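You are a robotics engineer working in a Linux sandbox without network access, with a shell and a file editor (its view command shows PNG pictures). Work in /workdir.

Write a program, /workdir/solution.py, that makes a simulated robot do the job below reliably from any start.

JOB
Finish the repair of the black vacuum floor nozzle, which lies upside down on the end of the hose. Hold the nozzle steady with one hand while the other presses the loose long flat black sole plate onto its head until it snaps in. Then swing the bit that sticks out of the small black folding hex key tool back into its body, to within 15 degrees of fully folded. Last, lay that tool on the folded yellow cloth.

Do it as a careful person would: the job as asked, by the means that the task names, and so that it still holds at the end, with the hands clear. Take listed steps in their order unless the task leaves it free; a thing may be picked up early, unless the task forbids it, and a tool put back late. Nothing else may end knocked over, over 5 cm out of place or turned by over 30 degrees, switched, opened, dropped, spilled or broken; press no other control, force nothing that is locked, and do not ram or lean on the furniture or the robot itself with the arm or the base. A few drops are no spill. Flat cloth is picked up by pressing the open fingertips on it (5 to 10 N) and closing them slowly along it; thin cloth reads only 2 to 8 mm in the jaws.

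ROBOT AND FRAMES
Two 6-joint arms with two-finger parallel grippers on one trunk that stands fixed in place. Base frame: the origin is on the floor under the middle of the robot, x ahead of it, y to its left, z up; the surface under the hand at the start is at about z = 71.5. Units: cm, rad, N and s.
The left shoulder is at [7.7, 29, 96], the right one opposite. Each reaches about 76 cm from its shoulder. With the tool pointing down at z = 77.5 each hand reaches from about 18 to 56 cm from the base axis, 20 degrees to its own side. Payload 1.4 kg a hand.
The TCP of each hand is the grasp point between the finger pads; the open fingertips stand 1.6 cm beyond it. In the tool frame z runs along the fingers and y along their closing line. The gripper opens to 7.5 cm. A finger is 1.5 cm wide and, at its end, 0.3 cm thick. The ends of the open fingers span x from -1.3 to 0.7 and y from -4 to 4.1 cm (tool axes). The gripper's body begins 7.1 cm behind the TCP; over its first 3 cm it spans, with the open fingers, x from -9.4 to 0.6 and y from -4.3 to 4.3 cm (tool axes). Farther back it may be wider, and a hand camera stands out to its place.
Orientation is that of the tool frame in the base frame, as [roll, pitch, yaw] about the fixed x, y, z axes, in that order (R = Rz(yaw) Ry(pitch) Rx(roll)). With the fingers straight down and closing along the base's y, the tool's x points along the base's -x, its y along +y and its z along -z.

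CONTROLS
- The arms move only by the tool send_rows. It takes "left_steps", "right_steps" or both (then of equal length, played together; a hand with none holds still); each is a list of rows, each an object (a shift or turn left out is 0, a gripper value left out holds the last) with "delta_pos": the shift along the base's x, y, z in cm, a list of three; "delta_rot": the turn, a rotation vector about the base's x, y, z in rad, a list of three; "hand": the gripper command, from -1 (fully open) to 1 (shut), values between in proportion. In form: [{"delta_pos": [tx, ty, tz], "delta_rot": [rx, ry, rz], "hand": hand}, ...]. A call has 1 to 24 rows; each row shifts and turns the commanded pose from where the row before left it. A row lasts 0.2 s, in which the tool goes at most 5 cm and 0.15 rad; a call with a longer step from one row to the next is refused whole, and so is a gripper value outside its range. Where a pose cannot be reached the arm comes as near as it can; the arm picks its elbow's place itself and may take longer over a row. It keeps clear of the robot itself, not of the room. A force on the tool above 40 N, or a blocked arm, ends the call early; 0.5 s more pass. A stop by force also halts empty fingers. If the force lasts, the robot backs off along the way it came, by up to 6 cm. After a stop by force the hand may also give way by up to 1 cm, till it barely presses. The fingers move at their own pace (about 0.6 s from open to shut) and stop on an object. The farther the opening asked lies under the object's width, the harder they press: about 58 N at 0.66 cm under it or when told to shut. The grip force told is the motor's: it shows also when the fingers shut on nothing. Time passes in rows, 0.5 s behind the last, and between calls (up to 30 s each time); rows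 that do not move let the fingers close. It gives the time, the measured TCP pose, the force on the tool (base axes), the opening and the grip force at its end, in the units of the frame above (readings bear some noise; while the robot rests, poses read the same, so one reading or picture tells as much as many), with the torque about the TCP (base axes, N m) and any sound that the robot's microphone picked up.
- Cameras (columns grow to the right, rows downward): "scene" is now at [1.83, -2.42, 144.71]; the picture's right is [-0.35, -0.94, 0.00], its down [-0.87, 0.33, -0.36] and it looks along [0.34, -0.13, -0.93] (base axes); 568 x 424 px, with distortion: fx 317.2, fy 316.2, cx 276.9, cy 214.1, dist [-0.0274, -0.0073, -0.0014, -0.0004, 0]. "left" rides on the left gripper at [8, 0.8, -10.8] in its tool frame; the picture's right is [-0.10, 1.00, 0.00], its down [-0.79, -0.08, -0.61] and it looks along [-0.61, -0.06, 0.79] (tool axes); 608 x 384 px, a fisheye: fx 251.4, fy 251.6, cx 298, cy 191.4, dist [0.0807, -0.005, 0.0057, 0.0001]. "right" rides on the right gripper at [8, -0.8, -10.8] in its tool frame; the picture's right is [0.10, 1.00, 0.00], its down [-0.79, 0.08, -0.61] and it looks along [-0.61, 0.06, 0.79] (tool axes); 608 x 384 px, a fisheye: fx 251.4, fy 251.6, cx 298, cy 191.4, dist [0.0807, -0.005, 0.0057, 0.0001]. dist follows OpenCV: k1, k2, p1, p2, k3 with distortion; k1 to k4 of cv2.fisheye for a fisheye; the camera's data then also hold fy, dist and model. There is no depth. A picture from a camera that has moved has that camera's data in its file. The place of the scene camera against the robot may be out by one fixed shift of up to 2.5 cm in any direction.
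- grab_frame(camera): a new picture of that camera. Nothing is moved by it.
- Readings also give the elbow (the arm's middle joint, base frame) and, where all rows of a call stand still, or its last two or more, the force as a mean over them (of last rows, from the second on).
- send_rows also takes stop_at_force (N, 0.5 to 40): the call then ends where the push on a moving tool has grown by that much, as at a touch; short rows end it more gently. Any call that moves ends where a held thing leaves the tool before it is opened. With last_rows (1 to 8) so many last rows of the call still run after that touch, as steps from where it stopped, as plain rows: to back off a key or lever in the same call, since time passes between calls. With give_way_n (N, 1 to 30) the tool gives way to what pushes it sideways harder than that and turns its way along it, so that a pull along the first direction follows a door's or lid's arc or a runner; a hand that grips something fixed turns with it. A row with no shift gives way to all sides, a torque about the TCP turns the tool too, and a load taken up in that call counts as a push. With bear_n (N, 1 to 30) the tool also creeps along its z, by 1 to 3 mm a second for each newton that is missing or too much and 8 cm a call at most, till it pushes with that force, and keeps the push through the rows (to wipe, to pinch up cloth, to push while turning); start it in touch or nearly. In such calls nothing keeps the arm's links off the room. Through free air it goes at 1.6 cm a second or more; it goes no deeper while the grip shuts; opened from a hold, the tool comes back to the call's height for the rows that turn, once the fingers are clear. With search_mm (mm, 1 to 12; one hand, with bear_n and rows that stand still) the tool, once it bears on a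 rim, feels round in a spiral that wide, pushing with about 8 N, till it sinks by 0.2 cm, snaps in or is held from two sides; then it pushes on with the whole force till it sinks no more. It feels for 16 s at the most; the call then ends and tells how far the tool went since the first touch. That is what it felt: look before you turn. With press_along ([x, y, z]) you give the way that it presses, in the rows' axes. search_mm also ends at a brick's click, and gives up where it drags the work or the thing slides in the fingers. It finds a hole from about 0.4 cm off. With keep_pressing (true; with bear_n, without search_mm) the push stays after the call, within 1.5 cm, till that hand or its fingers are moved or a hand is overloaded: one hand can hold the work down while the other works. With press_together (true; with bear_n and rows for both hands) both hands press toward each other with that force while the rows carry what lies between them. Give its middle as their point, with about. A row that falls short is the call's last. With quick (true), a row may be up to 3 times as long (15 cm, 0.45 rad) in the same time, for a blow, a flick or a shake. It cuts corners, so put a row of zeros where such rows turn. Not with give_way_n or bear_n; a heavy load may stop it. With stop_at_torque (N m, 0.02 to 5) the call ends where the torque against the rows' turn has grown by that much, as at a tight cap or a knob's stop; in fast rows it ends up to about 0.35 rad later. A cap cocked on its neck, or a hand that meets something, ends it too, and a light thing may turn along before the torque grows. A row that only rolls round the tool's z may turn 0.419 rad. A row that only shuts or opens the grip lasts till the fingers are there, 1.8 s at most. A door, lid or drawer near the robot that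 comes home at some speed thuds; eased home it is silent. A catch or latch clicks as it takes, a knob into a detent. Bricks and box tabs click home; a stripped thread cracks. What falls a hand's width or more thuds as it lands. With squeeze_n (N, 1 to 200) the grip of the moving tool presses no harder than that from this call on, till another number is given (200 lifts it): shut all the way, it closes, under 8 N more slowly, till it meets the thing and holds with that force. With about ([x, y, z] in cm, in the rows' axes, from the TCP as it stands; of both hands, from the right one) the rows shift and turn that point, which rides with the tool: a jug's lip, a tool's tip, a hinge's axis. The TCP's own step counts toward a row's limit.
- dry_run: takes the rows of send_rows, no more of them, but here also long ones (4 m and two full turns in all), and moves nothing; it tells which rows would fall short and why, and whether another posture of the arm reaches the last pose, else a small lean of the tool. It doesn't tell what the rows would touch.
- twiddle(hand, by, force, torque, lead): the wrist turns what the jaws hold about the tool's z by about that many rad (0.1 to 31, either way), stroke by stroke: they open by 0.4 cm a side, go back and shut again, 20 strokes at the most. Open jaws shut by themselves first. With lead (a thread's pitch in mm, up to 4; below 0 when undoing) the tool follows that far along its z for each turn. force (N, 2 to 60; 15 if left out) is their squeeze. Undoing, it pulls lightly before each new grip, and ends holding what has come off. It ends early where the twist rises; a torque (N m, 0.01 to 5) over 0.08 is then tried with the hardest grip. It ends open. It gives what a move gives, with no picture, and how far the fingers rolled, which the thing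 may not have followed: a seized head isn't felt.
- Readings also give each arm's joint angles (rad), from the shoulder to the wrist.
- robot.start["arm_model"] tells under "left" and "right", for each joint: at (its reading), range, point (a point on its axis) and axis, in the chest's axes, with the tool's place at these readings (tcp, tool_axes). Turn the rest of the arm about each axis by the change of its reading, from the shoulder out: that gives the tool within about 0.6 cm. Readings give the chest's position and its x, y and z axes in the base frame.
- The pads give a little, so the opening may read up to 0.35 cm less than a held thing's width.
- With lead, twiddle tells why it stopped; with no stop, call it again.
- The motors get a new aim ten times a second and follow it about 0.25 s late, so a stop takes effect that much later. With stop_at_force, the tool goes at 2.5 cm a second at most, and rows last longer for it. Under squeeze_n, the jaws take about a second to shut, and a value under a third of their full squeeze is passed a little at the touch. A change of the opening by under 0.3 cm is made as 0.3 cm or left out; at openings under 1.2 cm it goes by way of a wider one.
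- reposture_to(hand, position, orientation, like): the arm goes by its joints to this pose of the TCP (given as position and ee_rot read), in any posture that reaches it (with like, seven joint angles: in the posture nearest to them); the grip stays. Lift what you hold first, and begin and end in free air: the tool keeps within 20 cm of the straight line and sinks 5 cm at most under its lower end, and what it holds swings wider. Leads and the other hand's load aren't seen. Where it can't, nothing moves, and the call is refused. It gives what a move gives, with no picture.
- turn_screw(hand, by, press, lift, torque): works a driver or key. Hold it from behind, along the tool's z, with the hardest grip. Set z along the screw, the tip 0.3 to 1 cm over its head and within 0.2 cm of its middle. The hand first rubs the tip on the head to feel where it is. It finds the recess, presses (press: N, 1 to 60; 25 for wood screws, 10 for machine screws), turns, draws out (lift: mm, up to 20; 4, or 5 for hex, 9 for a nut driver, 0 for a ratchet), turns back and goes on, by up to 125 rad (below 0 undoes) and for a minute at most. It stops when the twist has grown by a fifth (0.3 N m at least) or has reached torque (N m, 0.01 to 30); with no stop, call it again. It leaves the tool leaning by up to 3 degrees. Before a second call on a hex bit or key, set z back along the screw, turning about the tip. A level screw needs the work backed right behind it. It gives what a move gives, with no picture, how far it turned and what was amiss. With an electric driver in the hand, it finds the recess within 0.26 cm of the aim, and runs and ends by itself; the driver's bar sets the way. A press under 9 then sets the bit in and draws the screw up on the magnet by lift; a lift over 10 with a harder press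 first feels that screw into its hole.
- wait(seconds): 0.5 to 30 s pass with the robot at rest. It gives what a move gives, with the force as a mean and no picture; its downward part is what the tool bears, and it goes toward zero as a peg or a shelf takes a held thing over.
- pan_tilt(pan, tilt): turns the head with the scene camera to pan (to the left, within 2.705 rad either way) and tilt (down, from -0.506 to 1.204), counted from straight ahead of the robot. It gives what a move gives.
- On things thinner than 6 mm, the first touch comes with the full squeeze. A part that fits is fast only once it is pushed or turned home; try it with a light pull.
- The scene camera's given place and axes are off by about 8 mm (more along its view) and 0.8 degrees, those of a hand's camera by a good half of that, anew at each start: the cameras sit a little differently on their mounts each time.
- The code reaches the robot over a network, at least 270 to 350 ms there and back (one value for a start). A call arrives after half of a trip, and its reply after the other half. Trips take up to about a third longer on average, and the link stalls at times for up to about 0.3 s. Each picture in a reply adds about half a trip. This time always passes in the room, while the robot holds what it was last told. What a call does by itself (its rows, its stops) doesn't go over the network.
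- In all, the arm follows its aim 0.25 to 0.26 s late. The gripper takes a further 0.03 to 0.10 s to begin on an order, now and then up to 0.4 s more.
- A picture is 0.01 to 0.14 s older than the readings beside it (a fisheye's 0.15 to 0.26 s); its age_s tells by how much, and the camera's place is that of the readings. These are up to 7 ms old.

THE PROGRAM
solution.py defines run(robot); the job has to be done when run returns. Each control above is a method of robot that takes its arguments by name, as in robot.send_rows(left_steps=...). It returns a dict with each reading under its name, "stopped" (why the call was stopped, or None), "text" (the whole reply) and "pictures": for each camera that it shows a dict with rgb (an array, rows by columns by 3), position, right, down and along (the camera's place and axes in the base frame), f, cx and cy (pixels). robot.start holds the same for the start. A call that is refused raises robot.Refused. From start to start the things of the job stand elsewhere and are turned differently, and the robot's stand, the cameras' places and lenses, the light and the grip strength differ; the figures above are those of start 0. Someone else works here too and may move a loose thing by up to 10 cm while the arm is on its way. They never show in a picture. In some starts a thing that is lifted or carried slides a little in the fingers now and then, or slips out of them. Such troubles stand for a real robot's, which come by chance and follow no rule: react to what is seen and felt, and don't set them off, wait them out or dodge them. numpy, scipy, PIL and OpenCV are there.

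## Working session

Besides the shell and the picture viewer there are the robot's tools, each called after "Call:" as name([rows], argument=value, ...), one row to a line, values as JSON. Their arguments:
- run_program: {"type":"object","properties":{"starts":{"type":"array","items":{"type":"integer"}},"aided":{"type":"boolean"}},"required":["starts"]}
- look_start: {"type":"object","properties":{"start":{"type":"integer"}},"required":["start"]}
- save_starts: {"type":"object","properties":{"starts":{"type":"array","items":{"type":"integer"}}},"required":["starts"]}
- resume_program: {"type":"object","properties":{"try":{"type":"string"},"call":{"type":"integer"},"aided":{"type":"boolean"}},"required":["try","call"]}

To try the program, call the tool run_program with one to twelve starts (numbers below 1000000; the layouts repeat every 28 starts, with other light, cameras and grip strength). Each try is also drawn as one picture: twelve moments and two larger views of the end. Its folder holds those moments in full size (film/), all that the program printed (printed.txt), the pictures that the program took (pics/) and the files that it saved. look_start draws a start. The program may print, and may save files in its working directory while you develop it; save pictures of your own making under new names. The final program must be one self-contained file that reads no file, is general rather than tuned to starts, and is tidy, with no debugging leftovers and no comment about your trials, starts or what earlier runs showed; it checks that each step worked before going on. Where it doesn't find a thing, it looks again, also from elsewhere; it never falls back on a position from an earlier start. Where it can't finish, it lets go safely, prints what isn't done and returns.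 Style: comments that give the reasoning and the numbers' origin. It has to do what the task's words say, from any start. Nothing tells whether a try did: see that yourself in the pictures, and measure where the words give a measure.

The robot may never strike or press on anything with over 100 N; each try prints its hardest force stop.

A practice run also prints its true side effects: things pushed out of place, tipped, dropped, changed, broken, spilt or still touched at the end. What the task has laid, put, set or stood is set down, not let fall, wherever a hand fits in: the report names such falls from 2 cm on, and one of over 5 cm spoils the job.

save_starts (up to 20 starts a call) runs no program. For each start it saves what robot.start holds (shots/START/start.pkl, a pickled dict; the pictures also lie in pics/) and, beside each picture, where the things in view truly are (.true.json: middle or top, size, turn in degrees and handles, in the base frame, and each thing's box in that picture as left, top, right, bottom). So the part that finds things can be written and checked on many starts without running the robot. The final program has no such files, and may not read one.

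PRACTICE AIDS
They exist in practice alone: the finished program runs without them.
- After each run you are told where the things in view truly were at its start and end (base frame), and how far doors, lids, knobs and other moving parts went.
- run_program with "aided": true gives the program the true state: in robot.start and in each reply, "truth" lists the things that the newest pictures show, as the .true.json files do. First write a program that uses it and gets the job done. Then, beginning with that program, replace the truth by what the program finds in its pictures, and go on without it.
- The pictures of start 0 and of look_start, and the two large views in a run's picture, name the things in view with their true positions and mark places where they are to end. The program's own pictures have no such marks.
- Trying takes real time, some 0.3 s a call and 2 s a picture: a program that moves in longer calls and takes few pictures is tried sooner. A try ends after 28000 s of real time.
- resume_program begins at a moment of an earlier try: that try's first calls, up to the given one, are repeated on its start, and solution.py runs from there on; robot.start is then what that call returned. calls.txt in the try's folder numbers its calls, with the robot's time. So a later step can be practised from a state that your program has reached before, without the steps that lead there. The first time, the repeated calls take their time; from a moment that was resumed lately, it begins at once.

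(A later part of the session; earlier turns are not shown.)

```bash
cd /workdir; cat src/50_find.py src/60_plate.py
```

```text
# ---------------------------------------------------------------- finding things

AHEAD = (-0.05, 1.0)  # the head's pan and tilt that show the whole workplace


def put_back(arm):
    """Set what the hand still holds down where it was taken, and let go."""
    if np.linalg.norm((arm.pose.p - arm.haven.p)[:2]) > 2:
        arm.rise(TABLE + 7 - arm.pose.p[2])
        arm.travel(Pose(np.r_[arm.haven.p[:2], TABLE + 7], arm.haven.R), rest=0)
    arm.go(arm.haven, step=1)
    arm.open(6.3)


def park(arm):
    """Let go safely, and take the hand out to its own side, clear of the table and the scene camera's view."""
    if 1 < arm.width < 5.8 and arm.read("grasp_force") > 10:
        put_back(arm)
    side = np.sign(arm.points[0][1])
    parked = Pose(np.array([28, 42 * side, 96.0]), pointing(20 * side))
    if np.linalg.norm(arm.pose.p - parked.p) > 3:
        arm.rise(TABLE + 11 - arm.pose.p[2])
        arm.retake_aim()
        arm.travel(parked, rest=0)


def calibrate(arm):
    """A hand's camera may sit a centimetre off its given place; where the fingers show in its picture tells how.

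    The hand turns between pictures, so that each stretch of their outline has something red behind it once.
    """
    arm.open()
    start, backdrop = arm.aim, 0
    for heading in -np.sign(start.p[1]) * np.array([0, 30, 60]):
        arm.go(Pose(start.p, yawed(heading) @ start.R), rest=2)
        view = arm.rig.look(arm.side)
        view.ground = backdrop = np.maximum(backdrop, view.ground)
    view.free[:] = 1
    fingers, = view.fit([(FINGERS, view.hand)], np.eye(3), doubt=(0.3, 0.3, 0.3, 1, 0.1))
    print('camera', arm.side, round(fingers.score, 2), -view.hand.local(fingers.pose.p))  #D
    if fingers.score > 0.35:  # 0.6 at best, as the rest of the outline lies inside the gripper's
        arm.camera_shift -= view.hand.local(fingers.pose.p)
    arm.go(start)


def survey(hand, shape, region=WORKPLACE):
    """Find a thing roughly: with the scene camera turned this way and that, or with the hand's from high up.

    Each time that a find turns out wrong, the search begins with another view.
    """
    rig = hand.rig
    side = np.sign(hand.points[0][1])
    views = [("scene", AHEAD), ("hand", (43, 10 * side)), ("scene", (-0.5, 1.0)), ("hand", (40, 22 * side)),
             ("scene", (0.4, 1.0)), ("scene", (-0.05, 0.7))]
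    for k in range(len(views)):
        camera, where = views[(k + rig.misses[shape.name]) % len(views)]
        if camera == "scene":
            view = rig.scan(*where)
        else:
            hand.travel(Pose(np.array([*where, 95.0]), pointing(0, 15)))
            view = rig.look(hand.side)
            park(hand)
        found = view.find(NOZZLE, *WORKPLACE, headings=range(0, 360, 5))
        if shape is PLATE and not found:  # the head would be taken for it
            continue
        if shape is not NOZZLE:
            found = (view.without(NOZZLE, found) if found else view).find(shape, *region)
        if found:
            note('scene' if camera == 'scene' else 'high', found, shape.name)  #D
            return found
    raise Trouble(f"the {shape.name} is not to be seen")


def stance(arm, sighting, position, heading, tilts):
    """The hand at a place in a thing's frame, with the first of these tilts that lets it get there."""
    for tilt in tilts:
        pose = sighting.hand(position, pointing(heading, tilt))
        if arm.reaches(pose):
            return pose
    raise Trouble(f"the {arm.side} hand cannot reach {np.round(sighting.pose.at(position))}")


def near(heading, spread=15):
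    return heading + np.arange(-spread, spread + 1, 5)


def facing(sighting, heading):
    """An outline is the same turned end for end; this is the sighting that points nearest to the heading."""
    flip = 180 * (abs(wrapped(sighting.pose.heading - heading)) > 90)
    return sighting._replace(pose=sighting.pose @ lying(0, 0, 0, flip))


def sight(arm, view, shape, guess, radius, headings):
    found = view.find(shape, guess.p, radius, arm.twist, headings)
    if not found:
        arm.rig.misses[shape.name] += 1
        raise Trouble(f"the {arm.side} hand does not see the {shape.name} near {np.round(guess.p)}")
    arm.twist = found.twist
    return found


def track(arm, view, things):
    """Follow things, pairs of shape and last sighting, into a nearer view of the same hand."""
    found = view.fit([(shape, last.pose) for shape, last in things], things[0][1].twist)
    if found[0].score < GOOD_FIT:
        note('lost', found[0], things[0][0].name)  #D
        raise Trouble(f"the {things[0][0].name} is no longer where the {arm.side} hand saw it")
    arm.twist = found[0].twist
    return found

# ---------------------------------------------------------------- step 1: the sole plate

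NECK = np.array([-0.9, -13.7, -0.3])  # a straight piece of the neck, far enough back to leave the other hand room
TIP = 1.6  # the fingertips end this far below the TCP, at any tilt from 0 to 35 degrees
PLATE_TOP = 0.9


def hold_nozzle(rig, rough):
    """Grip the neck with the right hand; gives the nozzle's pose."""
    hand = rig.right
    hand.open()
    hand.travel(stance(hand, rough, (0, -10, 13), 90, (15, 25, 35)))
    nozzle = sight(hand, rig.look("right"), NOZZLE, rough.pose, 12, near(rough.pose.heading, 30))
    note('neck', nozzle, 'nozzle')  #D
    if np.linalg.norm(nozzle.pose.p - rough.pose.p) < 5:  # no more than the cameras can disagree by
        rig.scene_shift += nozzle.pose.p - rough.pose.p
    grip = pointing(73, 33)  # along that piece, and leaning back from the head
    hand.travel(nozzle.hand(NECK + 5.5 * UP, grip), rest=0)
    hand.settle(nozzle.hand(NECK, grip), within=0.25)
    if abs(hand.shut(30) - 3.9) > 0.4:  # the neck is 3.9 thick
        raise Trouble(f"the jaws read {hand.width:.1f} cm on the nozzle's neck")
    return nozzle.pose


def plate_grip(hand, plate, head):
    """How to take the plate: as central and upright as reach allows, but with its near end in view."""
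    for along in (-6, -8, -10):
        for tilt in (12, 20, 28, 34, 38):
            grip = Pose(np.array([along, 0, TIP]), pointing(0, tilt))
            if hand.reaches(*(thing.hand(grip.p + offset, grip.R) for thing in (head, plate)
                              for offset in ((-3, 0, 3), (0, 0, 0), (0, 0, 5)))):
                return grip
    raise Trouble("the sole plate is out of reach")


def fetch_plate(rig, nozzle, rough):
    """Grip the plate by its long edges; gives the head and the plate as the left hand saw them, and the grip."""
    hand = rig.left
    hand.open()
    hand.travel(stance(hand, facing(rough, nozzle.heading), (-12, -5, 14), 0, (5, 15, 25, 35, 45)))
    view = rig.look("left")
    head = sight(hand, view, HEAD, nozzle, 5, near(nozzle.heading))
    plate = facing(sight(hand, view.without(NOZZLE, head), PLATE, rough.pose, 13, range(0, 180, 5)), nozzle.heading)
    plate, head = track(hand, view, [(PLATE, plate), (HEAD, head)])
    note('over', plate, 'sole plate'); note('over', head, 'nozzle')  #D
    grip = plate_grip(hand, plate, head)
    print('grip', grip.p, np.degrees(turn_between(pointing(0), grip.R)))  #D
    # The plate will hide the head, so the head is measured now, from the posture that will place it.
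    hand.travel(head.hand(grip.p + (-2.5, 0, 3), grip.R))
    head, plate = track(hand, rig.look("left"), [(HEAD, head), (PLATE, plate)])
    note('bare', head, 'nozzle'); note('bare', plate, 'sole plate')  #D
    hand.follow([plate.hand(grip.p + (-2.5, 0, height), grip.R) for height in (6, 3)], rest=2)
    plate, = track(hand, rig.look("left"), [(PLATE, plate)])
    note('pre', plate, 'sole plate')  #D
    hand.settle(plate.hand(grip.p + 0.6 * UP, grip.R), within=0.2)
    hand.go(hand.pressing(5, hand.aim.shifted(-0.6 * UP)), step=1)  # one edge is only 0.4 high: tips on the table
    print('touch', plate.pose.local(hand.pose.p), grip.p)  #D
    if abs(hand.shut(50) - 5.5) > 0.3:  # the plate is 5.5 wide
        raise Trouble(f"the jaws read {hand.width:.1f} cm on the sole plate")
    return head, plate, grip


def place_plate(rig, head, plate, grip):
    """Carry the plate over and let it into the channel between the head's bristles."""
    hand = rig.left
    # First out from under whatever overhangs its far end, then up beside the head.
    sideways = -np.clip(head.pose.local(plate.pose.p)[1] - 9.5, 0, 3) * head.pose.R[:, 1]
    hand.settle(plate.hand(grip.p + 0.9 * UP, grip.R), within=0.4)
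    hand.go(hand.aim.shifted(sideways), step=1.5, rest=0)
    hand.haven = hand.haven.shifted(sideways)
    hand.rise(3.0)
    guess = Pose(hand.pose.p, hand.twist @ hand.pose.R) @ grip.inverse()
    plate, = track(hand, rig.look("left"), [(PLATE, plate._replace(pose=guess))])
    held = plate.pose.inverse() @ Pose(hand.pose.p, plate.twist @ hand.pose.R)
    print('held', round(plate.score, 2), held.p, np.degrees(turn_between(grip.R, held.R)))  #D
    note('held', plate, 'sole plate')  #D
    hand.settle(head.hand(held.p + (0, 0.15, 1.5), held.R), within=0.2)
    hand.settle(head.hand(held.p + (-0.1, 0.15, 0.6), held.R), within=0.08)  # the fingertips are just over the bristles
    hand.open(6.3)  # any wider would brush the wheel
    hand.rise(3)


def plate_offset(rig, head):
    """Look down on the head; gives it anew, and how far the plate on it is from home."""
    hand = rig.left
    hand.travel(stance(hand, head, (-8, 0, 5), 0, (0, 8, 16, 24, 32)))
    view = rig.look("left")
    head, = track(hand, view, [(COVERED_HEAD, head)])
    note('top', head, 'nozzle'); rel('top')  #D
    offset = view.plate_marks(head)
    if offset is None:
        raise Trouble("the sole plate does not show on the head")
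    print('   offset', np.array(offset))  #D
    return head, offset


def touch_plate(hand, head, along, force):
    """Set the shut fingertips on the plate's flat ridge; gives the aim at which they barely touch.

    Upright fingers spare the soft wrist. The deep aim that gives the force must keep clear of the other arm too.
    """
    poses = (head.hand((along, 0, PLATE_TOP + TIP), pointing(heading, tilt, lean))
             for tilt in (10, 18, 26, 32, 38) for heading, lean in ((0, 0), (15, 0), (20, -10)))
    pose = next((pose for pose in poses if hand.solve(pose) is not None and hand.reaches(
        pose.shifted(3 * UP), pose, hand.pressing(force, pose))), None)
    if pose is None:
        raise Trouble("the sole plate cannot be reached on the head")
    print('   touch at', np.degrees(turn_between(head.twist.T @ head.pose.R @ pointing(0), pose.R)))  #D
    hand.shut(60)
    hand.travel(pose.shifted(2.5 * UP), rest=0)
    hand.settle(pose.shifted(0.6 * UP), within=0.2)
    return hand.aim.shifted(-0.6 * UP)


def slide(hand, shift):
    """Move a touching hand by this much, as read. The joints' friction takes up the first nudges."""
    start, length = hand.pose.p, np.linalg.norm(shift)
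    way = shift / length
    for _ in range(8):
        left = length - (hand.pose.p - start) @ way
        if left < 0.04:
            return
        hand.go(hand.aim.shifted(way * (left + 0.15)), step=1)


def nudge_plate(hand, head, along, shift):
    """Drag the plate with a light fingertip, by a shift in the head's frame."""
    print('   nudge', along, shift)  #D
    touching = touch_plate(hand, head, along, 8)
    hand.go(hand.pressing(6, touching), step=1.2)
    slide(hand, head.pose.R @ shift)
    touching = touching.shifted(head.pose.R @ shift)
    hand.follow([touching, touching.shifted(4 * UP)], step=1.5)
    hand.open(6.3)


def press_plate(hand, head):
    """Press on the plate's very middle, as it only tips if pressed beside it; up to the 30 N that such a fit may need."""
    touching = touch_plate(hand, head, -0.5, 30)
    hand.go(hand.pressing(20, touching), step=1.2, rest=2)  # a deeper aim would count as a blocked arm
    print('   press', head.pose.local(hand.pose.p), hand.read('force'), hand.rig.sounds)  #D
    way = hand.pressing(30, touching).p - hand.aim.p
    way /= np.linalg.norm(way)
    for _ in range(3):
        if "snap" not in hand.rig.sounds:
            hand.follow([], rest=5, bear_n=min(30, -32 * way[2]), press_along=way.tolist())
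            print('   bear', way, head.pose.local(hand.pose.p), hand.read('force'), hand.rig.sounds)  #D
    hand.go(touching, step=2, rest=0)
    hand.rise(3)
    hand.retake_aim()
    hand.open(6.3)


def fit_plate(rig):
    """Hold the nozzle, put the plate on its head, and line it up and press till it is heard to snap."""
    if "snap" in rig.sounds:
        return
    hand = rig.left
    rough = survey(rig.right, NOZZLE)
    try:
        loose = survey(hand, PLATE)
    except Trouble:  # then it may lie on the head already
        loose = None
    nozzle = hold_nozzle(rig, rough)
    if loose:
        head, plate, grip = fetch_plate(rig, nozzle, loose)
        place_plate(rig, head, plate, grip)
    else:
        hand.travel(stance(hand, Sighting(nozzle, hand.twist, 0), (-12, 5, 14), 0, (5, 15, 25, 35, 45)))
        head = sight(hand, rig.look("left"), HEAD, nozzle, 5, near(nozzle.heading))
    for _ in range(4):
        for _ in range(3):
            head, (along, near_end, middle) = plate_offset(rig, head)
            if abs(near_end - middle) > 0.35:
                nudge_plate(hand, head, -9, np.array([0, -near_end, 0]))
            elif abs(along) > 0.2 or abs(middle) > 0.3:  # beyond that it rides on the bristles or misses the catches
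                nudge_plate(hand, head, -0.5, np.array([-along, -1.3 * middle, 0]))
            else:
                break
        press_plate(hand, head)
        if "snap" in rig.sounds:
            plate_offset(rig, head)  #D
            rig.right.open()
            return
    raise Trouble("the sole plate does not snap in")
```

```bash
cd /workdir; cat src/30_shapes.py src/40_vision.py
```

```text
# ---------------------------------------------------------------- shapes
# Each thing is a list of convex parts, given by their corners and measured from
# pictures and grip readings. Its frame has x along its length and z up.

def slab(length, width, z, corner=0.0, middle=(0.0, 0.0)):
    """The corners of a level rectangle, rounded by the given radius."""
    arc = np.radians([0, 45, 90] if corner else [45])
    quarter = [length / 2 - corner, width / 2 - corner] + corner * np.c_[np.cos(arc), np.sin(arc)]
    ring = np.vstack([quarter * signs for signs in ((1, 1), (1, -1), (-1, 1), (-1, -1))]) + middle
    return np.c_[ring, np.full(len(ring), z)]


def rod(start, end, radius):
    """The corners of a level cylinder."""
    across = yawed(heading_of(np.subtract(end, start)))[:, 1]
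    angles = np.linspace(0, 2 * np.pi, 16, endpoint=False)[:, None]
    ring = radius * (np.cos(angles) * across + np.sin(angles) * UP)
    return np.vstack([ring + start, ring + end])


# height: of the frame's origin over the table; level: the height at which its footprint shows best.
Shape = namedtuple("Shape", "name parts height level")

# The nozzle's origin is the middle of the face that takes the plate; the neck leaves toward -y.
NOZZLE = Shape("nozzle", [
    np.vstack([slab(26.2, 6.0, -2.0, 0.3), slab(27.0, 7.36, 0.05, 0.83), slab(25.0, 6.65, 0.35)]),  # head
    np.vstack([slab(7.75, 2.85, z, middle=(0, -5.55)) for z in (-1.6, 1.55)]),  # wheel block
    rod((4.0, -5.8, 0.3), (5.0, -5.8, 0.3), 1.53), rod((-4.0, -5.8, 0.3), (-5.0, -5.8, 0.3), 1.53),
    rod((0, -7.0, -0.6), (0, -11.3, -0.6), 1.95), rod((0, -11.3, -0.6), (-1.5, -16.0, -0.6), 1.95)], 2.6, 2.0)

HEAD = NOZZLE._replace(parts=NOZZLE.parts[:4])  # what shows of it while the other hand holds the neck

# The plate's origin is the middle of its underside, so that it is home at the nozzle's origin.
PLATE = Shape("sole plate", [np.array([(x, y, z) for x in (-13.12, 13.12) for y, z in (
    (-2.75, 0), (-2.78, 0.93), (2.4, 0.88), (2.73, 0.41), (2.75, 0))])], 0.0, 0.6)
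HOLE, STRIPS = np.array([-11.75, -0.17]), np.array([-0.1, 1.25])  # marks on its top: a screw hole, the red strips' middle
COVERED_HEAD = HEAD._replace(parts=HEAD.parts + PLATE.parts)

# The hex key tool: two cheeks, tallest in the middle, and the folded keys between; the bit leaves toward +x.
CHEEK = np.array([(x, y, z) for x, half in ((-4.02, 0.75), (-1.4, 1.02), (1.4, 1.02), (4.02, 0.75))
                  for y in (1.45, 1.95) for z in (-half, half)])
TOOL = Shape("hex key tool", [CHEEK, CHEEK * (1, -1, 1),
                              np.vstack([slab(7.4, 3.0, z) for z in (-0.25, 0.25)])], 1.1, 1.3)

CLOTH = Shape("cloth", [slab(15.0, 15.0, 0.0)], 2.0, 2.0)

# The fully open fingers in the tool frame, as far as their outline shows: the pad, and the wedge behind it.
FINGER = np.array([(x, JAW_SPAN / 2 + y, z) for z, back, front, thick in (
    (1.6, -0.1, 0.4, 0.05), (0.3, -1.46, 0.4, 0.43), (-4.5, -4.43, 0.63, 2.09))
    for x, y in ((back, 0), (front, 0), (front, thick))])
FINGERS = Shape("fingers", [part * (1, side, 1) for side in (1, -1) for part in (FINGER[:6], FINGER[3:])], 0.0, 0.0)


def gripper_parts(width):
    """The two fingers and the body, in the tool frame, a little oversize."""
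    finger = np.array([(x, width / 2 + y, z) for z, xs, ys in ((1.9, (-0.7, 0.7), (-0.3, 0.5)),
                                                               (-5.5, (-5.0, 0.7), (-0.3, 3.6)))
                       for x in xs for y in ys])
    return [finger, finger * (1, -1, 1), np.vstack([slab(10.2, 9.4, z, middle=(-4.3, 0)) for z in (-6.9, -12)])]


# ---------------------------------------------------------------- vision

GOOD_FIT = 0.45  # share of an outline that must lie on edges; true ones give over 0.55, clutter about 0.3


class Sighting(namedtuple("Sighting", "pose twist score")):
    """Where a thing is, upright, as reckoned from the hand's read position.

    The hand is truly turned by "twist" (a few degrees) from how it reads. Errors
    of the read position go into the pose, and so cancel when the same hand goes there.
    """

    def hand(self, position, orientation):
        """The hand pose to ask for, given in the thing's frame."""
        wanted = self.pose @ Pose(np.asarray(position, float), orientation)
        return Pose(wanted.p, self.twist.T @ wanted.R)


class View:
    """A picture with its camera. The table is red wood, and all parts are black or steel."""

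    def __init__(self, picture, shift, hand=None, width=None):
        self.lens = picture
        axes = np.array([picture["right"], picture["down"], picture["along"]], float).T
        self.camera = Pose(picture["position"] + shift, Rotation.from_matrix(axes).as_matrix())
        self.hand = hand or self.camera
        self.rgb = cv2.GaussianBlur(np.asarray(picture["rgb"], np.float32), (0, 0), 0.7)
        self.free = np.ones(self.rgb.shape[:2], np.float32)  # 0 where the picture tells nothing
        if hand:
            rows, columns = np.indices(self.free.shape)
            self.free[np.hypot(columns - picture["cx"], rows - picture["cy"]) > 290] = 0  # fisheye's rim
            for part in gripper_parts(width):
                self.hide(hand.at(part))
        # Red minus green is near 0 on black, grey and glare alike, and stays up on wood in shadow.
        red, green, blue = self.rgb.transpose(2, 0, 1)
        woody = (red > 1.2 * green) & (green > 0.9 * blue) & (red > 40) & (self.free > 0)
        self.wood_colour = np.median(self.rgb[woody], axis=0) if woody.any() else np.array([130, 75, 60])
        self.wood = np.tanh((red - green) / (0.7 * (self.wood_colour[0] - self.wood_colour[1])))
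        self.yellow = np.clip(((green - blue) / (green + blue + 20) - 0.2) / 0.15, 0, 1)  # wood stays under 0.2
        self.ground = np.maximum(self.wood, self.yellow)  # what a part may lie on

    def hide(self, corners, twist=np.eye(3)):
        """Blank out a convex body; the lens bends its edges, so points along them count too."""
        shares = np.linspace(0, 1, 6)[:, None, None, None]
        points = (shares * corners[:, None] + (1 - shares) * corners[None]).reshape(-1, 3)
        cv2.fillConvexPoly(self.free, cv2.convexHull(self.pixels(points, twist).astype(np.int32)), 0)

    def without(self, shape, sighting):
        """This view with a known thing blanked out, so that it is not taken for another."""
        rest = copy.copy(self)
        rest.free = self.free.copy()
        for part in shape.parts:
            rest.hide(sighting.pose.at(part), sighting.twist)
        return rest

    def eye(self, twist):
        """The camera's true pose if the hand is turned by twist from its reading."""
        return Pose(self.hand.p + twist @ (self.camera.p - self.hand.p), twist @ self.camera.R)

    def pixels(self, points, twist=np.eye(3)):
        x, y, z = np.moveaxis(self.eye(twist).local(points), -1, 0)
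        k = self.lens["dist"]
        if self.lens["model"] == "fisheye":
            radius = np.hypot(x, y) + 1e-9
            angle = np.minimum(np.arctan2(radius, z), 1.6)
            scale = angle * np.polyval([k[3], k[2], k[1], k[0], 1], angle ** 2) / radius
            x, y = x * scale, y * scale
        else:
            x, y = x / np.maximum(z, 1e-3), y / np.maximum(z, 1e-3)
            r2 = np.minimum(x * x + y * y, 3)
            scale = np.polyval([k[4], k[1], k[0], 1], r2)
            x, y = (x * scale + 2 * k[2] * x * y + k[3] * (r2 + 2 * x * x),
                    y * scale + 2 * k[3] * x * y + k[2] * (r2 + 2 * y * y))
        return np.stack([self.lens["f"] * x + self.lens["cx"], self.lens["fy"] * y + self.lens["cy"]], -1)

    @staticmethod
    def sample(image, pixels):
        return cv2.remap(image, pixels.astype(np.float32), None, cv2.INTER_LINEAR)

    def outline(self, parts, twist, spacing):
        """Points on the silhouette of convex parts, and for each a point just outside it.

        Everything lies below the camera, so hulls are taken on a level plane, where edges stay straight.
        """
        eye = self.eye(twist).p

        def flat(points):
            return ((points - eye)[:, :2] / np.maximum(eye[2] - points[:, 2:], 0.2)).astype(np.float32)

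        rings = [part[cv2.convexHull(flat(part), returnPoints=False)[:, 0]] for part in parts]
        points, outside, owners = [], [], []
        for owner, ring in enumerate(rings):
            edges = np.roll(ring, -1, axis=0) - ring
            lengths = np.linalg.norm(edges, axis=1)
            ends = np.cumsum(lengths)
            along = np.arange(spacing / 2, ends[-1], spacing)
            index = np.searchsorted(ends, along)
            on = ring[index] + edges[index] * (1 - (ends[index] - along) / lengths[index])[:, None]
            normal = np.cross(on - eye, edges[index])
            points.append(on)
            outside.append(on + 0.1 * normal / np.linalg.norm(normal, axis=1, keepdims=True))
            owners.append(np.full(len(on), owner))
        points, outside, owners = map(np.concatenate, (points, outside, owners))
        beyond = flat(points + 3 * (outside - points))
        covered = np.zeros(len(points), bool)
        for owner, ring in enumerate(rings):
            corners = flat(ring)
            edges, offsets = np.roll(corners, -1, axis=0) - corners, beyond[:, None] - corners
            sides = edges[:, 0] * offsets[..., 1] - edges[:, 1] * offsets[..., 0]
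            covered |= (sides > 0).all(axis=1) & (owners != owner)
        return points[~covered], outside[~covered], owners[~covered]

    def edges(self, pixels, normals, reach):
        """Along each normal: the offset (px) of the best step from thing to table, and its strength."""
        offsets = np.arange(-reach - 2, reach + 2.1, 0.5)
        lines = pixels[:, None] + offsets[:, None] * normals[:, None]
        values, free = self.sample(self.ground, lines), self.sample(self.free, lines) > 0.99
        steps = (values[:, 6:] + values[:, 5:-1] - values[:, :-6] - values[:, 1:-5]) / 2
        steps *= free[:, 6:] & free[:, :-6]
        offsets = offsets[3:-3]
        best = (steps * (1 - 0.3 * (offsets / reach) ** 2))[:, 1:-1].argmax(axis=1) + 1
        before, peak, after = (steps[np.arange(len(best)), best + k] for k in (-1, 0, 1))
        fine = np.clip(0.25 * (after - before) / np.maximum(2 * peak - before - after, 1e-3), -0.5, 0.5)
        return offsets[best] + fine, peak, free[:, len(offsets) // 2 + 3]

    def fit(self, things, twist, doubt=(3, 3, 3, 1.5, 10)):
        """Pull the silhouettes of things, pairs of shape and pose, onto the picture's edges.

        The unknowns are the hand's twist, one shift in height, and each thing's place and heading.
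        doubt tells how far the given values may be off: the twist about the first thing's three axes,
        the height, and that thing's heading.
        """
        sigma = np.r_[np.radians(doubt[:3]), doubt[3], np.tile([10, 10, 0.3], len(things))]
        sigma[6] = np.radians(doubt[4])
        spacing = max(np.ptp(things[0][0].parts[0][:, 0]) / 50, 0.25)
        thing_of_part = np.array([k for k, (shape, _) in enumerate(things) for _ in shape.parts])
        table = things[0][1].p[2] - things[0][0].height  # they all lie on one table

        def state(x):
            poses = [Pose(np.r_[pose.p[:2] + (dx, dy), table + shape.height + x[3]], turn(spin * UP) @ pose.R)
                     for (shape, pose), (dx, dy, spin) in zip(things, x[4:].reshape(-1, 3))]
            return poses, turn(things[0][1].R @ x[:3]) @ twist

        x = np.zeros(len(sigma))
        scale = self.lens["f"] / np.linalg.norm(things[0][1].p - self.camera.p)  # px a cm
        for reach in np.geomspace(min(2 * scale, 20), 3, 6).round().tolist() + [3]:  # edges are sought within 2 cm at first
            poses, now = state(x)
            parts = [pose.at(part) for (shape, _), pose in zip(things, poses) for part in shape.parts]
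            points, outside, part = self.outline(parts, now, spacing)
            owner = thing_of_part[part]
            if len(points) < 10:
                return [Sighting(pose, twist, 0.0) for _, pose in things]
            pixels = self.pixels(points, now)
            normals = self.pixels(outside, now) - pixels
            normals /= np.linalg.norm(normals, axis=1, keepdims=True) + 1e-9
            offsets, strength, seen = self.edges(pixels, normals, reach)
            targets = pixels + offsets[:, None] * normals
            own = [pose.local(points[owner == k]) for k, pose in enumerate(poses)]
            # Neighbouring points err alike, hence the 0.2. An edge down at the table counts less:
            # there the glossy wall mirrors the wood, and the wood lies in shadow.
            low = (outside - points)[:, 2] < -0.01
            trust = 0.2 * np.clip(strength / 0.4, 0, 1) ** 2 * np.where(low, 0.25, 1)

            def misses(y):
                moved, moved_twist = state(y)
                places = np.vstack([pose.at(its) for pose, its in zip(moved, own)])
                return ((self.pixels(places, moved_twist) - targets) * normals).sum(axis=1)

            for _ in range(3):
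                miss = misses(x)
                J = np.transpose([misses(x + 1e-4 * unit) - miss for unit in np.eye(len(x))]) / 1e-4
                weight = trust / (1 + (3 * miss / reach) ** 2)  # far misses fade out
                x -= np.linalg.solve(J.T @ (weight[:, None] * J) + np.diag(sigma ** -2),
                                     J.T @ (weight * miss) + x / sigma ** 2)
        hits = (np.abs(misses(x)) < np.where(low, 2.5, 1.5)) & (strength > 0.2)
        self.last = (pixels, targets, hits, seen)  #D
        poses, now = state(x)
        return [Sighting(pose, now, hits[owner == k].sum() / max(seen[owner == k].sum(), 0.4 * (owner == k).sum(), 1))
                for k, pose in enumerate(poses)]

    def top_down(self, image, frame, half_size, cell, twist):
        """The picture laid onto a frame's x-y plane (columns along x, rows along y), and the cells' places."""
        xs, ys = (np.arange(-half, half + cell / 2, cell) for half in np.broadcast_to(half_size, 2))
        grid = np.dstack([*np.meshgrid(xs, ys), np.zeros((len(ys), len(xs)))])
        pixels = self.pixels(frame.at(grid), twist)
        return self.sample(image, pixels), self.sample(self.free, pixels), grid

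    def candidates(self, shape, centre, radius, twist, headings, count):
        """The poses where the shape's footprint best covers its own colour, with wood all round."""
        if shape is CLOTH:
            colour, around = self.yellow, 1 - self.yellow
        else:  # black; glare and steel count a little
            colour = np.clip(1 - self.ground, 0, 1) * np.clip(1.9 - self.rgb[..., 1] / self.wood_colour[1], 0.6, 1)
            around = np.clip(self.ground / 0.6, 0, 1)
        cell, size = 0.5, max(np.abs(part[:, :2]).max() for part in shape.parts) * 1.2 + 3
        frame = lying(centre[0], centre[1], TABLE + shape.level, 0)
        maps, free, grid = self.top_down(np.dstack([colour, around]), frame, radius + size, cell, twist)
        maps = maps * free[..., None] + 0.4 * (1 - free[..., None])  # what is hidden speaks neither way
        near = np.linalg.norm(grid, axis=2) <= radius
        middle = int(size / cell)
        found = []
        for heading in headings:
            inside = np.zeros((2 * middle + 1,) * 2, np.uint8)
            for part in shape.parts:
                corners = np.round(16 * ((part @ yawed(heading).T)[:, :2] / cell + middle)).astype(np.int32)
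                cv2.fillConvexPoly(inside, cv2.convexHull(corners), 1, shift=4)
            ring = cv2.dilate(inside, np.ones((9, 9))) - cv2.dilate(inside, np.ones((3, 3)))
            own, clear = (cv2.filter2D(maps[..., k], -1, np.float32(mask) / mask.sum())
                          for k, mask in enumerate((cv2.erode(inside, np.ones((3, 3))), ring)))
            score = near * own * clear ** 2  # squared, as a piece of the hose has half its ring clear
            peaks = np.argwhere((score == cv2.dilate(score, np.ones((13, 13)))) & (score > 0.1))
            found += [(score[r, c], *frame.at(grid[r, c])[:2], heading) for r, c in peaks]
        best = []
        for score, x, y, heading in sorted(found, reverse=True):
            pose = lying(x, y, TABLE + shape.height, heading)
            if len(best) < count and all(np.linalg.norm(pose.p - other.pose.p) > 3 for other in best):
                best.append(Sighting(pose, twist, score))
        return best

    def find(self, shape, centre, radius, twist=np.eye(3), headings=range(0, 180, 5)):
        """The best sighting of a thing within radius of a place, or None."""
        if shape is CLOTH:  # its colour is like nothing else, and its middle is wanted to a centimetre only
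            return next((one for one in self.candidates(shape, centre, radius, twist, range(0, 90, 10), 1)
                         if one.score > 0.25), None)
        # The scene camera sits firmly, but sees the tool so small that its heading is vague at first.
        options = {"doubt": (0.1, 0.1, 0.1, 1, 30)} if self.hand is self.camera else {}
        found = [self.fit([(shape, rough.pose)], twist, **options)[0]
                 for rough in self.candidates(shape, centre, radius, twist, headings, 20 if shape is TOOL else 3)]
        # Pieces of the hose fit the tool's outline up to 0.58.
        found = [one for one in found if (one.score > 0.6 and self.mottled(one) if shape is TOOL else one.score > GOOD_FIT)]
        return max(found, key=lambda one: one.score, default=None)

    def room(self, tool, cloth_counts):
        """A function that gives, for points near the tool, the distance to the nearest other thing.

        The floor is red too, and the table's edge does not show from above. But the hose lies along that
        edge, so only such places count as are within 30 cm of the tool by a way that crosses nothing.
        """
        cell, count = 0.4, 100
        frame = Pose(np.r_[tool.p[:2], TABLE + 1], tool.R)
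        maps, _, grid = self.top_down(np.dstack([self.ground, self.yellow]), frame, cell * count, cell, np.eye(3))
        within = np.uint8((np.abs(grid[..., :2]) < (5.2, 3.2)).all(axis=2))
        bare = within | (cv2.medianBlur(maps[..., 0], 5) > 0.45)  # the median takes out the thin bit
        for k in range(int(26 / cell)):  # crosses and squares in turn make a round spread
            within = cv2.dilate(within, cv2.getStructuringElement((cv2.MORPH_CROSS, cv2.MORPH_RECT)[k % 2], (3, 3))) & bare
        distance = cell * within * cv2.distanceTransform(bare & ~(cloth_counts & (maps[..., 1] > 0.5)), cv2.DIST_L2, 5)
        return lambda points: self.sample(distance, frame.local(points)[None, :, :2] / cell + count)[0]

    def plate_marks(self, head):
        """Where the plate lies on the head, or None: its shift along it, and across it at the near end and middle.

        Black on black shows no outline, so this goes by the plate's two red strips and its near screw hole.
        """
        cell = 0.05
        face, _, grid = self.top_down(self.rgb, head.pose.shifted(0.9 * UP), (16, 5), cell, head.twist)
        red, green = face[..., 0], face[..., 1]

        def match(image, half_size, pattern, allowed):
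            half = np.round(np.array(half_size) / cell).astype(int)
            x, y = np.meshgrid(*(cell * np.arange(-n, n + 1) for n in half))
            scores = cv2.matchTemplate(image, np.float32(pattern(x, y)), cv2.TM_CCOEFF_NORMED)
            places = grid[half[1]:-half[1], half[0]:-half[0], :2]
            best = np.unravel_index((scores * allowed(places)).argmax(), scores.shape)
            return places[best], scores[best]

        strips, strip_score = match((red - green) / (red + green + 20), (4.5, 2.0),
                                    lambda x, y: (abs(x) < 3.1) & (abs(abs(y) - 1.24) < 0.31), lambda at: 1)
        hole, hole_score = match(np.log(green + 5), (0.6, 0.6), lambda x, y: np.hypot(x, y) > 0.39,
                                 lambda at: (abs(at - strips - (HOLE - STRIPS)) < (0.8, 1.2)).all(axis=2))
        print('   marks', strips, round(strip_score, 2), hole, round(hole_score, 2))  #D
        if min(strip_score, hole_score) > 0.45:
            return (*(hole - HOLE), strips[1] - STRIPS[1])
        return None

    def mottled(self, sighting):
        """Black with bright steel between, unlike the plug, the brushes and the steel dish."""
        green = self.top_down(self.rgb[..., 1], sighting.pose, (3.8, 1.6), 0.2, sighting.twist)[0]
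        dark, bright = np.percentile(green, [10, 95]) / self.wood_colour[1]
        return dark < 1.4 and bright > 1.0

    def overturned(self, tool):
        """Whether bright keys show in the tool's middle (a contrast of over 2), where its back is plain (1.1)."""
        green = self.top_down(self.rgb[..., 1], tool.pose.shifted(0.7 * UP), (1.2, 0.9), 0.05, tool.twist)[0]
        dark, bright = np.percentile(green, [35, 95]) + 10
        return bright / dark > 1.7

    def rod_contrast(self, sighting, start, end):
        """How clearly a thin steel rod shows between two points of a thing's frame, and whether one could show there.

        Steel is grey, and wood and cloth both have more red than blue.
        """
        red, _, blue = self.rgb.transpose(2, 0, 1)
        warmth = (red - blue) / (red + blue + 20) / (
            (self.wood_colour[0] - self.wood_colour[2]) / (self.wood_colour[0] + self.wood_colour[2] + 20))
        line = sighting.pose.at(np.linspace(start, end, 12))
        pixels = self.pixels(line, sighting.twist)
        along = pixels[-1] - pixels[0]
        step = np.array([-along[1], along[0]]) / (np.linalg.norm(along) + 1e-9)
        step *= 0.1 * self.lens["f"] / np.linalg.norm(line.mean(axis=0) - self.eye(sighting.twist).p)  # 1 mm sideways
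        strip = pixels[:, None] + np.arange(-12, 13)[:, None] * step
        values = self.sample(warmth, strip) * self.sample(self.free, strip)
        ridge = np.minimum(values[:, :-10], values[:, 10:]) - values[:, 5:-5]
        return np.median(ridge, axis=0).max(), np.percentile(values, 15) > 0.5
```

```bash
cd /workdir; cat src/70_tool.py src/80_cloth.py src/90_run.py; cat dev/mk2.sh; cat dev/show.py; ls runs/036_start1018 runs/036_start1018/film
```

```text
# ---------------------------------------------------------------- step 2: the bit

PIVOT, BIT = 3.3, 4.3  # the bit's hinge lies this far from the tool's middle; the bit's length
BRIDGE = 0.7  # height over the tool's middle of the flat back between its cheeks
TOOL_OPENING = 6.0  # 1 cm to spare on each side, yet narrow enough to fit in beside the nozzle
CARRY = 4.3  # the tool's underside then clears the nozzle's head, and a slip is no hard fall
GRIP_HEIGHT = TIP - TOOL.height  # of the TCP over the tool's middle, with the fingertips on the table
FOLD_GRIP = Pose(np.array([-0.7, 0, GRIP_HEIGHT]), pointing(0, 32))  # from the tail, so that the hand can pitch far
PLAIN_GRIPS = [Pose(GRIP_HEIGHT * UP, pointing(heading, tilt)) for tilt in (20, 30, 36) for heading in (0, 180)]


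def can_hold(hand, grip, *places):
    """Whether the hand, with this grip, gets down to the tool at each of these places and up again."""
    return hand.reaches(*(place.hand(grip.p + height * UP, grip.R) for place in places for height in (CARRY + 1, 0)))


def look_at_tool(rig, guess):
    """Sight the tool from above. Its x then points along the bit; gives whether a bit sticks out, too.

    Where the fingers or a dark thing could hide the bit, it looks again from another side.
    """
    hand = rig.right
    hand.open(TOOL_OPENING)
    for swing in (0, 0, -40, 40):
        outward = Sighting(lying(*guess, hand.outward(guess) + swing), hand.twist, 0)
        hand.travel(stance(hand, outward, (-2, 0, 10), 0, (20, 30, 40, 50)))
        view = rig.look("right")
        tool = sight(hand, view, TOOL, outward.pose, 13, range(0, 180, 5))
        if view.overturned(tool):
            raise Trouble("the hex key tool lies upside down")
        guess = tool.pose.p
        contrasts, visible = zip(*(view.rod_contrast(tool, (4.5 * end, 0, 0), (6.8 * end, 0, 0)) for end in (1, -1)))
        sticks_out = max(contrasts) > 0.2  # steel on wood gives over 0.4, bare wood under 0.1
        note('tool', tool, 'hex key tool'); print('   bit', np.array(contrasts), visible)  #D
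        if sticks_out or all(visible):
            break
    return facing(tool, tool.pose.heading + 180 * np.argmax(contrasts)), sticks_out


def last_look(rig, tool, hover):
    """Check on the tool from just above it, which also takes out the errors of the hand's readings."""
    rig.right.travel(hover)
    tool, = track(rig.right, rig.look("right"), [(TOOL, tool)])
    note('near', tool, 'hex key tool')  #D
    return tool


def grasp_tool(rig, tool, grip):
    """Take the tool by its cheeks, with the fingertips on the table; gives it as last seen, at the height felt."""
    hand = rig.right
    tool = last_look(rig, tool, tool.hand(grip.p + 4.9 * UP, grip.R))
    hand.settle(tool.hand(grip.p + 2.6 * UP, grip.R), within=0.3)
    hand.settle(tool.hand(grip.p + 1.0 * UP, grip.R), within=0.15)  # pictures tell the height only to 0.8 cm
    hand.go(hand.pressing(4, hand.aim.shifted(-1.0 * UP)), step=1)
    felt = tool.pose.local(hand.pose.p)[2] - GRIP_HEIGHT
    print('   felt', tool.pose.local(hand.pose.p) - grip.p, hand.read('force'))  #D
    if abs(hand.shut(60) - 4.05) > 0.3:  # the tool is 4.1 wide
        raise Trouble(f"the jaws read {hand.width:.1f} cm on the hex key tool")
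    return tool._replace(pose=tool.pose.shifted(felt * UP))


def carry_tool(hand, place, grip):
    """Lift the held tool and bring it over a place."""
    hand.rise(TABLE + CARRY + TOOL.height + GRIP_HEIGHT - hand.pose.p[2])
    over = place.hand(grip.p, grip.R)
    hand.travel(over.shifted(UP * (hand.aim.p[2] - over.p[2])))


def set_down(hand, place, grip):
    """Lower the held tool till it bears lightly on what is under it, and let go."""
    hand.settle(place.hand(grip.p + 0.9 * UP, grip.R), within=0.25)
    hand.go(hand.pressing(3, hand.aim.shifted(-0.9 * UP)), step=0.7)
    bit('setdown')  #D
    hand.open(TOOL_OPENING)
    hand.rise(4.5)


def fold_way(spot):
    """Hand poses that fold the bit on the table and leave the tool lying flat at a spot.

    The bit swings in through the tool's underside. So the tool is stood nose down on the bit's
    tip, and is then led forward and down over that tip, which the table's friction holds.
    Flat on the table, the hinge is 0.95 over the tip: the bit is then 13 degrees from fully folded.
    """
    tip = np.array([PIVOT - BIT * np.cos(np.radians(13)), 0, 0.15 - TOOL.height])
    way = []
    for bit, body in ((85, 85), (98, 85), (112, 83), (126, 78), (140, 69), (155, 57), (166, 45), (166, 22), (167, 0)):
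        bit_axis, tool_axes = (turn([0, np.radians(slope), 0]) for slope in (bit, body))
        tool = Pose(tip - BIT * bit_axis[:, 0] - PIVOT * tool_axes[:, 0], tool_axes)
        way.append(spot.hand(*(tool @ FOLD_GRIP)))
    return way


def fold_spot(hand, tool, scene, rough):
    """The roomiest place near the tool where the hand can make that motion.

    Only across the line from the shoulder can the hand pitch so far, and only up to about 47 cm out.
    """
    floor_room, head_room = (scene.room(rough, cloth_counts) for cloth_counts in (True, False))
    steps = np.arange(-22, 22.5)
    places = tool.pose.p + np.array([(x, y, 0) for x in steps for y in steps for _ in range(2)])
    radial = (places - hand.points[0]) * (1, 1, 0)
    radius = np.linalg.norm(radial, axis=1)
    ahead = np.cross(UP, radial) / radius[:, None] * np.resize([1, -1], (len(places), 1))
    fingers = np.minimum(floor_room(places + 2.5 * ahead), floor_room(places - 2.5 * ahead))  # open, they need 3.5
    body = np.minimum(head_room(places + 9 * ahead), head_room(places + 13 * ahead))  # it dips to 5 cm over the table
    merit = (np.minimum(fingers, 6.5) + 0.5 * np.minimum(body, 6) + 0.3 * ahead @ tool.pose.R[:, 0]
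             - 0.05 * np.linalg.norm(places - tool.pose.p, axis=1))
    roomy = [k for k in np.argsort(-merit) if radius[k] < 47 and fingers[k] > 3.5]
    for k in roomy[:180:3]:
        spot = tool._replace(pose=lying(*places[k], heading_of(ahead[k])))
        way = fold_way(spot)
        if hand.reaches(way[-1].shifted(5 * UP), way[0].shifted(3 * UP), way[3], way[-1]):
            print('   spot', places[k], round(spot.pose.heading), fingers[k], body[k], radius[k], roomy.index(k))  #D
            return spot
    raise Trouble("there is no room on the table to fold the bit")


def touch_bridge(rig, tool, force):
    """Press the shut fingertips on the middle of the tool's back; gives the aim at which they barely touch."""
    hand = rig.right
    heading = hand.outward(tool.pose.p) - tool.pose.heading
    hover = stance(hand, tool, (0, 0, BRIDGE + TIP + 3), heading, (10, 18, 26, 32, 38, 45))
    tool = last_look(rig, tool, hover)
    touch = Pose(tool.pose.p + (BRIDGE + TIP) * UP, hover.R)
    hand.shut(60)
    hand.settle(touch.shifted(0.7 * UP), within=0.2)
    touching = hand.aim.shifted(-0.7 * UP)
    hand.go(hand.pressing(force, touching), step=1.2, rest=2)
    print('   bridge', hand.pose.p - touch.p, hand.read('force'))  #D
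    if np.linalg.norm(hand.pose.p - touch.p) > 1.2:
        hand.go(touching.shifted(UP))
        raise Trouble("the fingertips did not land on the hex key tool's back")
    return touching


def draw_nearer(rig, tool, room):
    """Drag a tool that lies too far out for any grip toward the shoulder, by the clearest way; gives its new place."""
    hand = rig.right
    body = tool.pose.at([(x, 0, 0) for x in (-2.5, 0, 2.5, 5.5)])
    options = []
    for heading in hand.outward(tool.pose.p) + np.arange(135, 226, 15):
        for length in range(4, 21, 2):
            shift = length * yawed(heading)[:, 0]
            nearer = tool._replace(pose=tool.pose.shifted(shift * (length - 3) / length))  # 3 cm to spare
            if any(hand.solve(nearer.hand(*grip)) is not None for grip in PLAIN_GRIPS[:4]):
                tightest = min(room(body + share * shift).min() for share in (0.4, 0.7, 1))
                options.append((min(tightest, 4) - 0.1 * length, shift.tolist()))
                break
    if not options:
        raise Trouble("the hex key tool is out of reach")
    shift = np.array(max(options)[1])
    print('   drag', shift, max(options)[0])  #D
    touching = touch_bridge(rig, tool, 6).shifted(shift)
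    hand.follow([hand.pressing(6, touching.shifted(-share * shift)) for share in (0.66, 0.33, 0)], step=0.8)
    hand.go(touching, rest=0)
    hand.rise(4)
    return tool.pose.p + shift


def fold_on_table(hand, spot):
    """Make the folding motion with a light push on the table, and let go of the tool as it lies."""
    way = fold_way(spot)
    hand.travel(way[0].shifted(2.5 * UP), rest=0)
    hand.settle(way[0].shifted(1.4 * UP), within=0.2)  # a twist of 6 degrees moves the tip by up to 0.9
    lead = Pose(hand.aim.p - way[0].p - 1.4 * UP, hand.aim.R @ way[0].R.T)  # what sag and friction take up
    way = [Pose(pose.p + lead.p, lead.R @ pose.R) for pose in way]
    bit('start')  #D
    pushes = (6, 6, 5, 4, 3, 3, 3, 3, 3)  # firmer at first, to make sure of the tip's hold
    hand.go(hand.pressing(pushes[0], way[0]), step=0.8)
    print('   tip', hand.pose.p - way[0].p + lead.p, hand.read('force'), hand.aim.p - way[0].p)  #D
    if hand.pose.p[2] < way[0].p[2] - lead.p[2] - 1.5:  # this push alone takes a free hand down by over 2
        raise Trouble("the bit's tip does not meet the table")
    hand.follow([hand.pressing(push, pose) for push, pose in zip(pushes, way)], step=0.8)
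    bit('flat')  #D
    hand.open(TOOL_OPENING)
    hand.rise(4.5)
    bit('released')  #D


def fold_bit(rig):
    """Fold the bit against the table, then press the tool flat on it."""
    hand = rig.right
    rough = survey(hand, TOOL, RIGHT_SIDE)
    scene = rig.scan(*AHEAD)
    place = rough.pose.p
    for _ in range(6):
        tool, sticks_out = look_at_tool(rig, place)
        if not sticks_out:
            hand.go(touch_bridge(rig, tool, 12), rest=0)
            bit('fingertip')  #D
            return
        grips = [grip for grip in [FOLD_GRIP] + PLAIN_GRIPS if can_hold(hand, grip, tool)]
        if not grips:
            place = draw_nearer(rig, tool, scene.room(rough.pose, True))
            continue
        spot = fold_spot(hand, tool, scene, rough.pose)
        grip = next((grip for grip in grips if can_hold(hand, grip, spot)), grips[0])
        tool = grasp_tool(rig, tool, grip)
        spot = tool._replace(pose=lying(*spot.pose.p[:2], tool.pose.p[2], spot.pose.heading))
        carry_tool(hand, spot, grip)
        if grip is FOLD_GRIP:
            fold_on_table(hand, spot)
        else:  # here it can be taken from the tail
            set_down(hand, spot, grip)
        place = spot.pose.p
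    raise Trouble("the bit still sticks out")

# ---------------------------------------------------------------- step 3: onto the cloth

def on_cloth(hand, cloth, tool, grip):
    """The place for the tool in the middle of the cloth, turned so that the hand points away from its shoulder."""
    for swing in (0, 45, -45, 90, -90):
        heading = hand.outward(cloth.pose.p) + swing - heading_of(grip.R[:, 2])
        place = tool._replace(pose=lying(*cloth.pose.p[:2], TABLE + CLOTH.height + TOOL.height, heading))
        if can_hold(hand, grip, place):
            return place
    raise Trouble("the cloth is out of reach")


def lay_tool(rig):
    """Lay the tool in the middle of the cloth."""
    hand = rig.right
    cloth = survey(hand, CLOTH)
    rough = survey(hand, TOOL, RIGHT_SIDE)
    scene = rig.scan(*AHEAD)
    place = rough.pose.p
    for _ in range(5):
        tool, sticks_out = look_at_tool(rig, place)
        if sticks_out:
            raise Undone("the bit sticks out again")
        if np.abs(cloth.pose.local(tool.pose.p)[:2]).max() < 3:  # all of it is then on the cloth
            return
        grip = next((grip for grip in PLAIN_GRIPS if can_hold(hand, grip, tool)), None)
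        if grip is None:
            place = draw_nearer(rig, tool, scene.room(rough.pose, False))
            continue
        tool = grasp_tool(rig, tool, grip)
        for _ in range(3):  # the cloth may have been moved meanwhile
            goal = on_cloth(hand, cloth, tool, grip)
            carry_tool(hand, goal, grip)
            cloth = sight(hand, rig.look("right"), CLOTH, cloth.pose, 13, None)
            note('cloth', cloth, 'cloth')  #D
            if np.linalg.norm((cloth.pose.p - goal.pose.p)[:2]) < 3:
                break
        goal = goal._replace(pose=Pose(np.r_[cloth.pose.p[:2], goal.pose.p[2]], goal.pose.R))
        set_down(hand, goal, grip)
        place = goal.pose.p
    raise Trouble("the hex key tool does not lie on the cloth")

# ---------------------------------------------------------------- the job

def get_ready(rig):
    for arm in (rig.left, rig.right):
        calibrate(arm)


STEPS = [("checking the hands' cameras", get_ready), ("snapping the sole plate in", fit_plate), ("folding the bit", fold_bit),
         ("laying the tool on the cloth", lay_tool)]
MAX_TROUBLES = 10


def clear_hands(rig):
    """Park both hands. A stop on the way out has backed the hand off, so another go may get through."""
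    for arm in (rig.left, rig.right):
        for _ in range(3):
            try:
                park(arm)
                break
            except Trouble as trouble:
                print(f"parking the {arm.side} hand: {trouble}")


def run(robot):
    """Each step begins with clear hands and a fresh look, so after any trouble it can simply begin again."""
    rig = Rig(robot)
    clear_hands(rig)
    done = troubles = 0
    while done < len(STEPS) and troubles < MAX_TROUBLES:
        name, step = STEPS[done]
        try:
            step(rig)
            done += 1
        except Trouble as trouble:
            print(f"{name}: {trouble}")
            troubles += 1
            done -= isinstance(trouble, Undone)
        clear_hands(rig)
    if done < len(STEPS):
        print("Not done: " + ", ".join(name for name, _ in STEPS[done:]) + ".")
    else:
        print("Done: the sole plate is snapped in, and the folded tool lies on the cloth.")
#!/bin/bash
cd /workdir; cat src/*.py "$@" > solution.py
"""python3 dev/show.py RUN cols [tags]: pictures of notes with the noted pose drawn"""
exec(open('/workdir/dev/vt.py').read())
def notes(run): return pickle.load(open(f'/workdir/runs/{run}/notes.pkl','rb'))
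def view_at(L,n):
    last={}
    for i,(tag,c,k,o) in enumerate(L[:n]):
        last={**last,**o}
        if c=='grab_frame': cur=(i,k['camera'],o['pictures'][k['camera']],last)
    return cur[0],mkview(*cur[1:])
SH={'H':NOZZLE,'P':PLATE,'T':TOOL,'nozzle':NOZZLE,'sole plate':PLATE,'hex key tool':TOOL,'cloth':CLOTH}
def overlay(im,v,shape,pose,tw,sc=1,col=(0,255,0)):
    pts=v.outline([pose.at(q) for q in shape.parts],tw,0.4)[0]
    for a in v.pixels(pts,tw): cv2.circle(im,tuple(np.round((a+0.5)*sc-0.5).astype(int).tolist()),1 if sc>1 else 0,col,-1)
if __name__=='__main__':
    run=sys.argv[1]; L=load(run); ims={}
    for n,tag,k,pose,tw,sc in notes(run):
        if sys.argv[3:] and tag not in sys.argv[3:]: continue
        i,v=view_at(L,n)
        if i not in ims: ims[i]=(f'{i} {tag}',gam(v.lens['rgb'],0.65))
        overlay(ims[i][1],v,SH[k],Pose(*pose),tw)
    sheet(list(ims.values()),int(sys.argv[2]))
runs/036_start1018:
calls.txt
film
film.png
log.pkl
notes.pkl
out.txt
pics
printed.txt
solution.py

runs/036_start1018/film:
00_0s.png
01_88s.png
02_200s.png
03_365s.png
04_449s.png
05_558s.png
06_642s.png
07_715s.png
08_781s.png
09_812s.png
10_882s.png
11_946s.png
```

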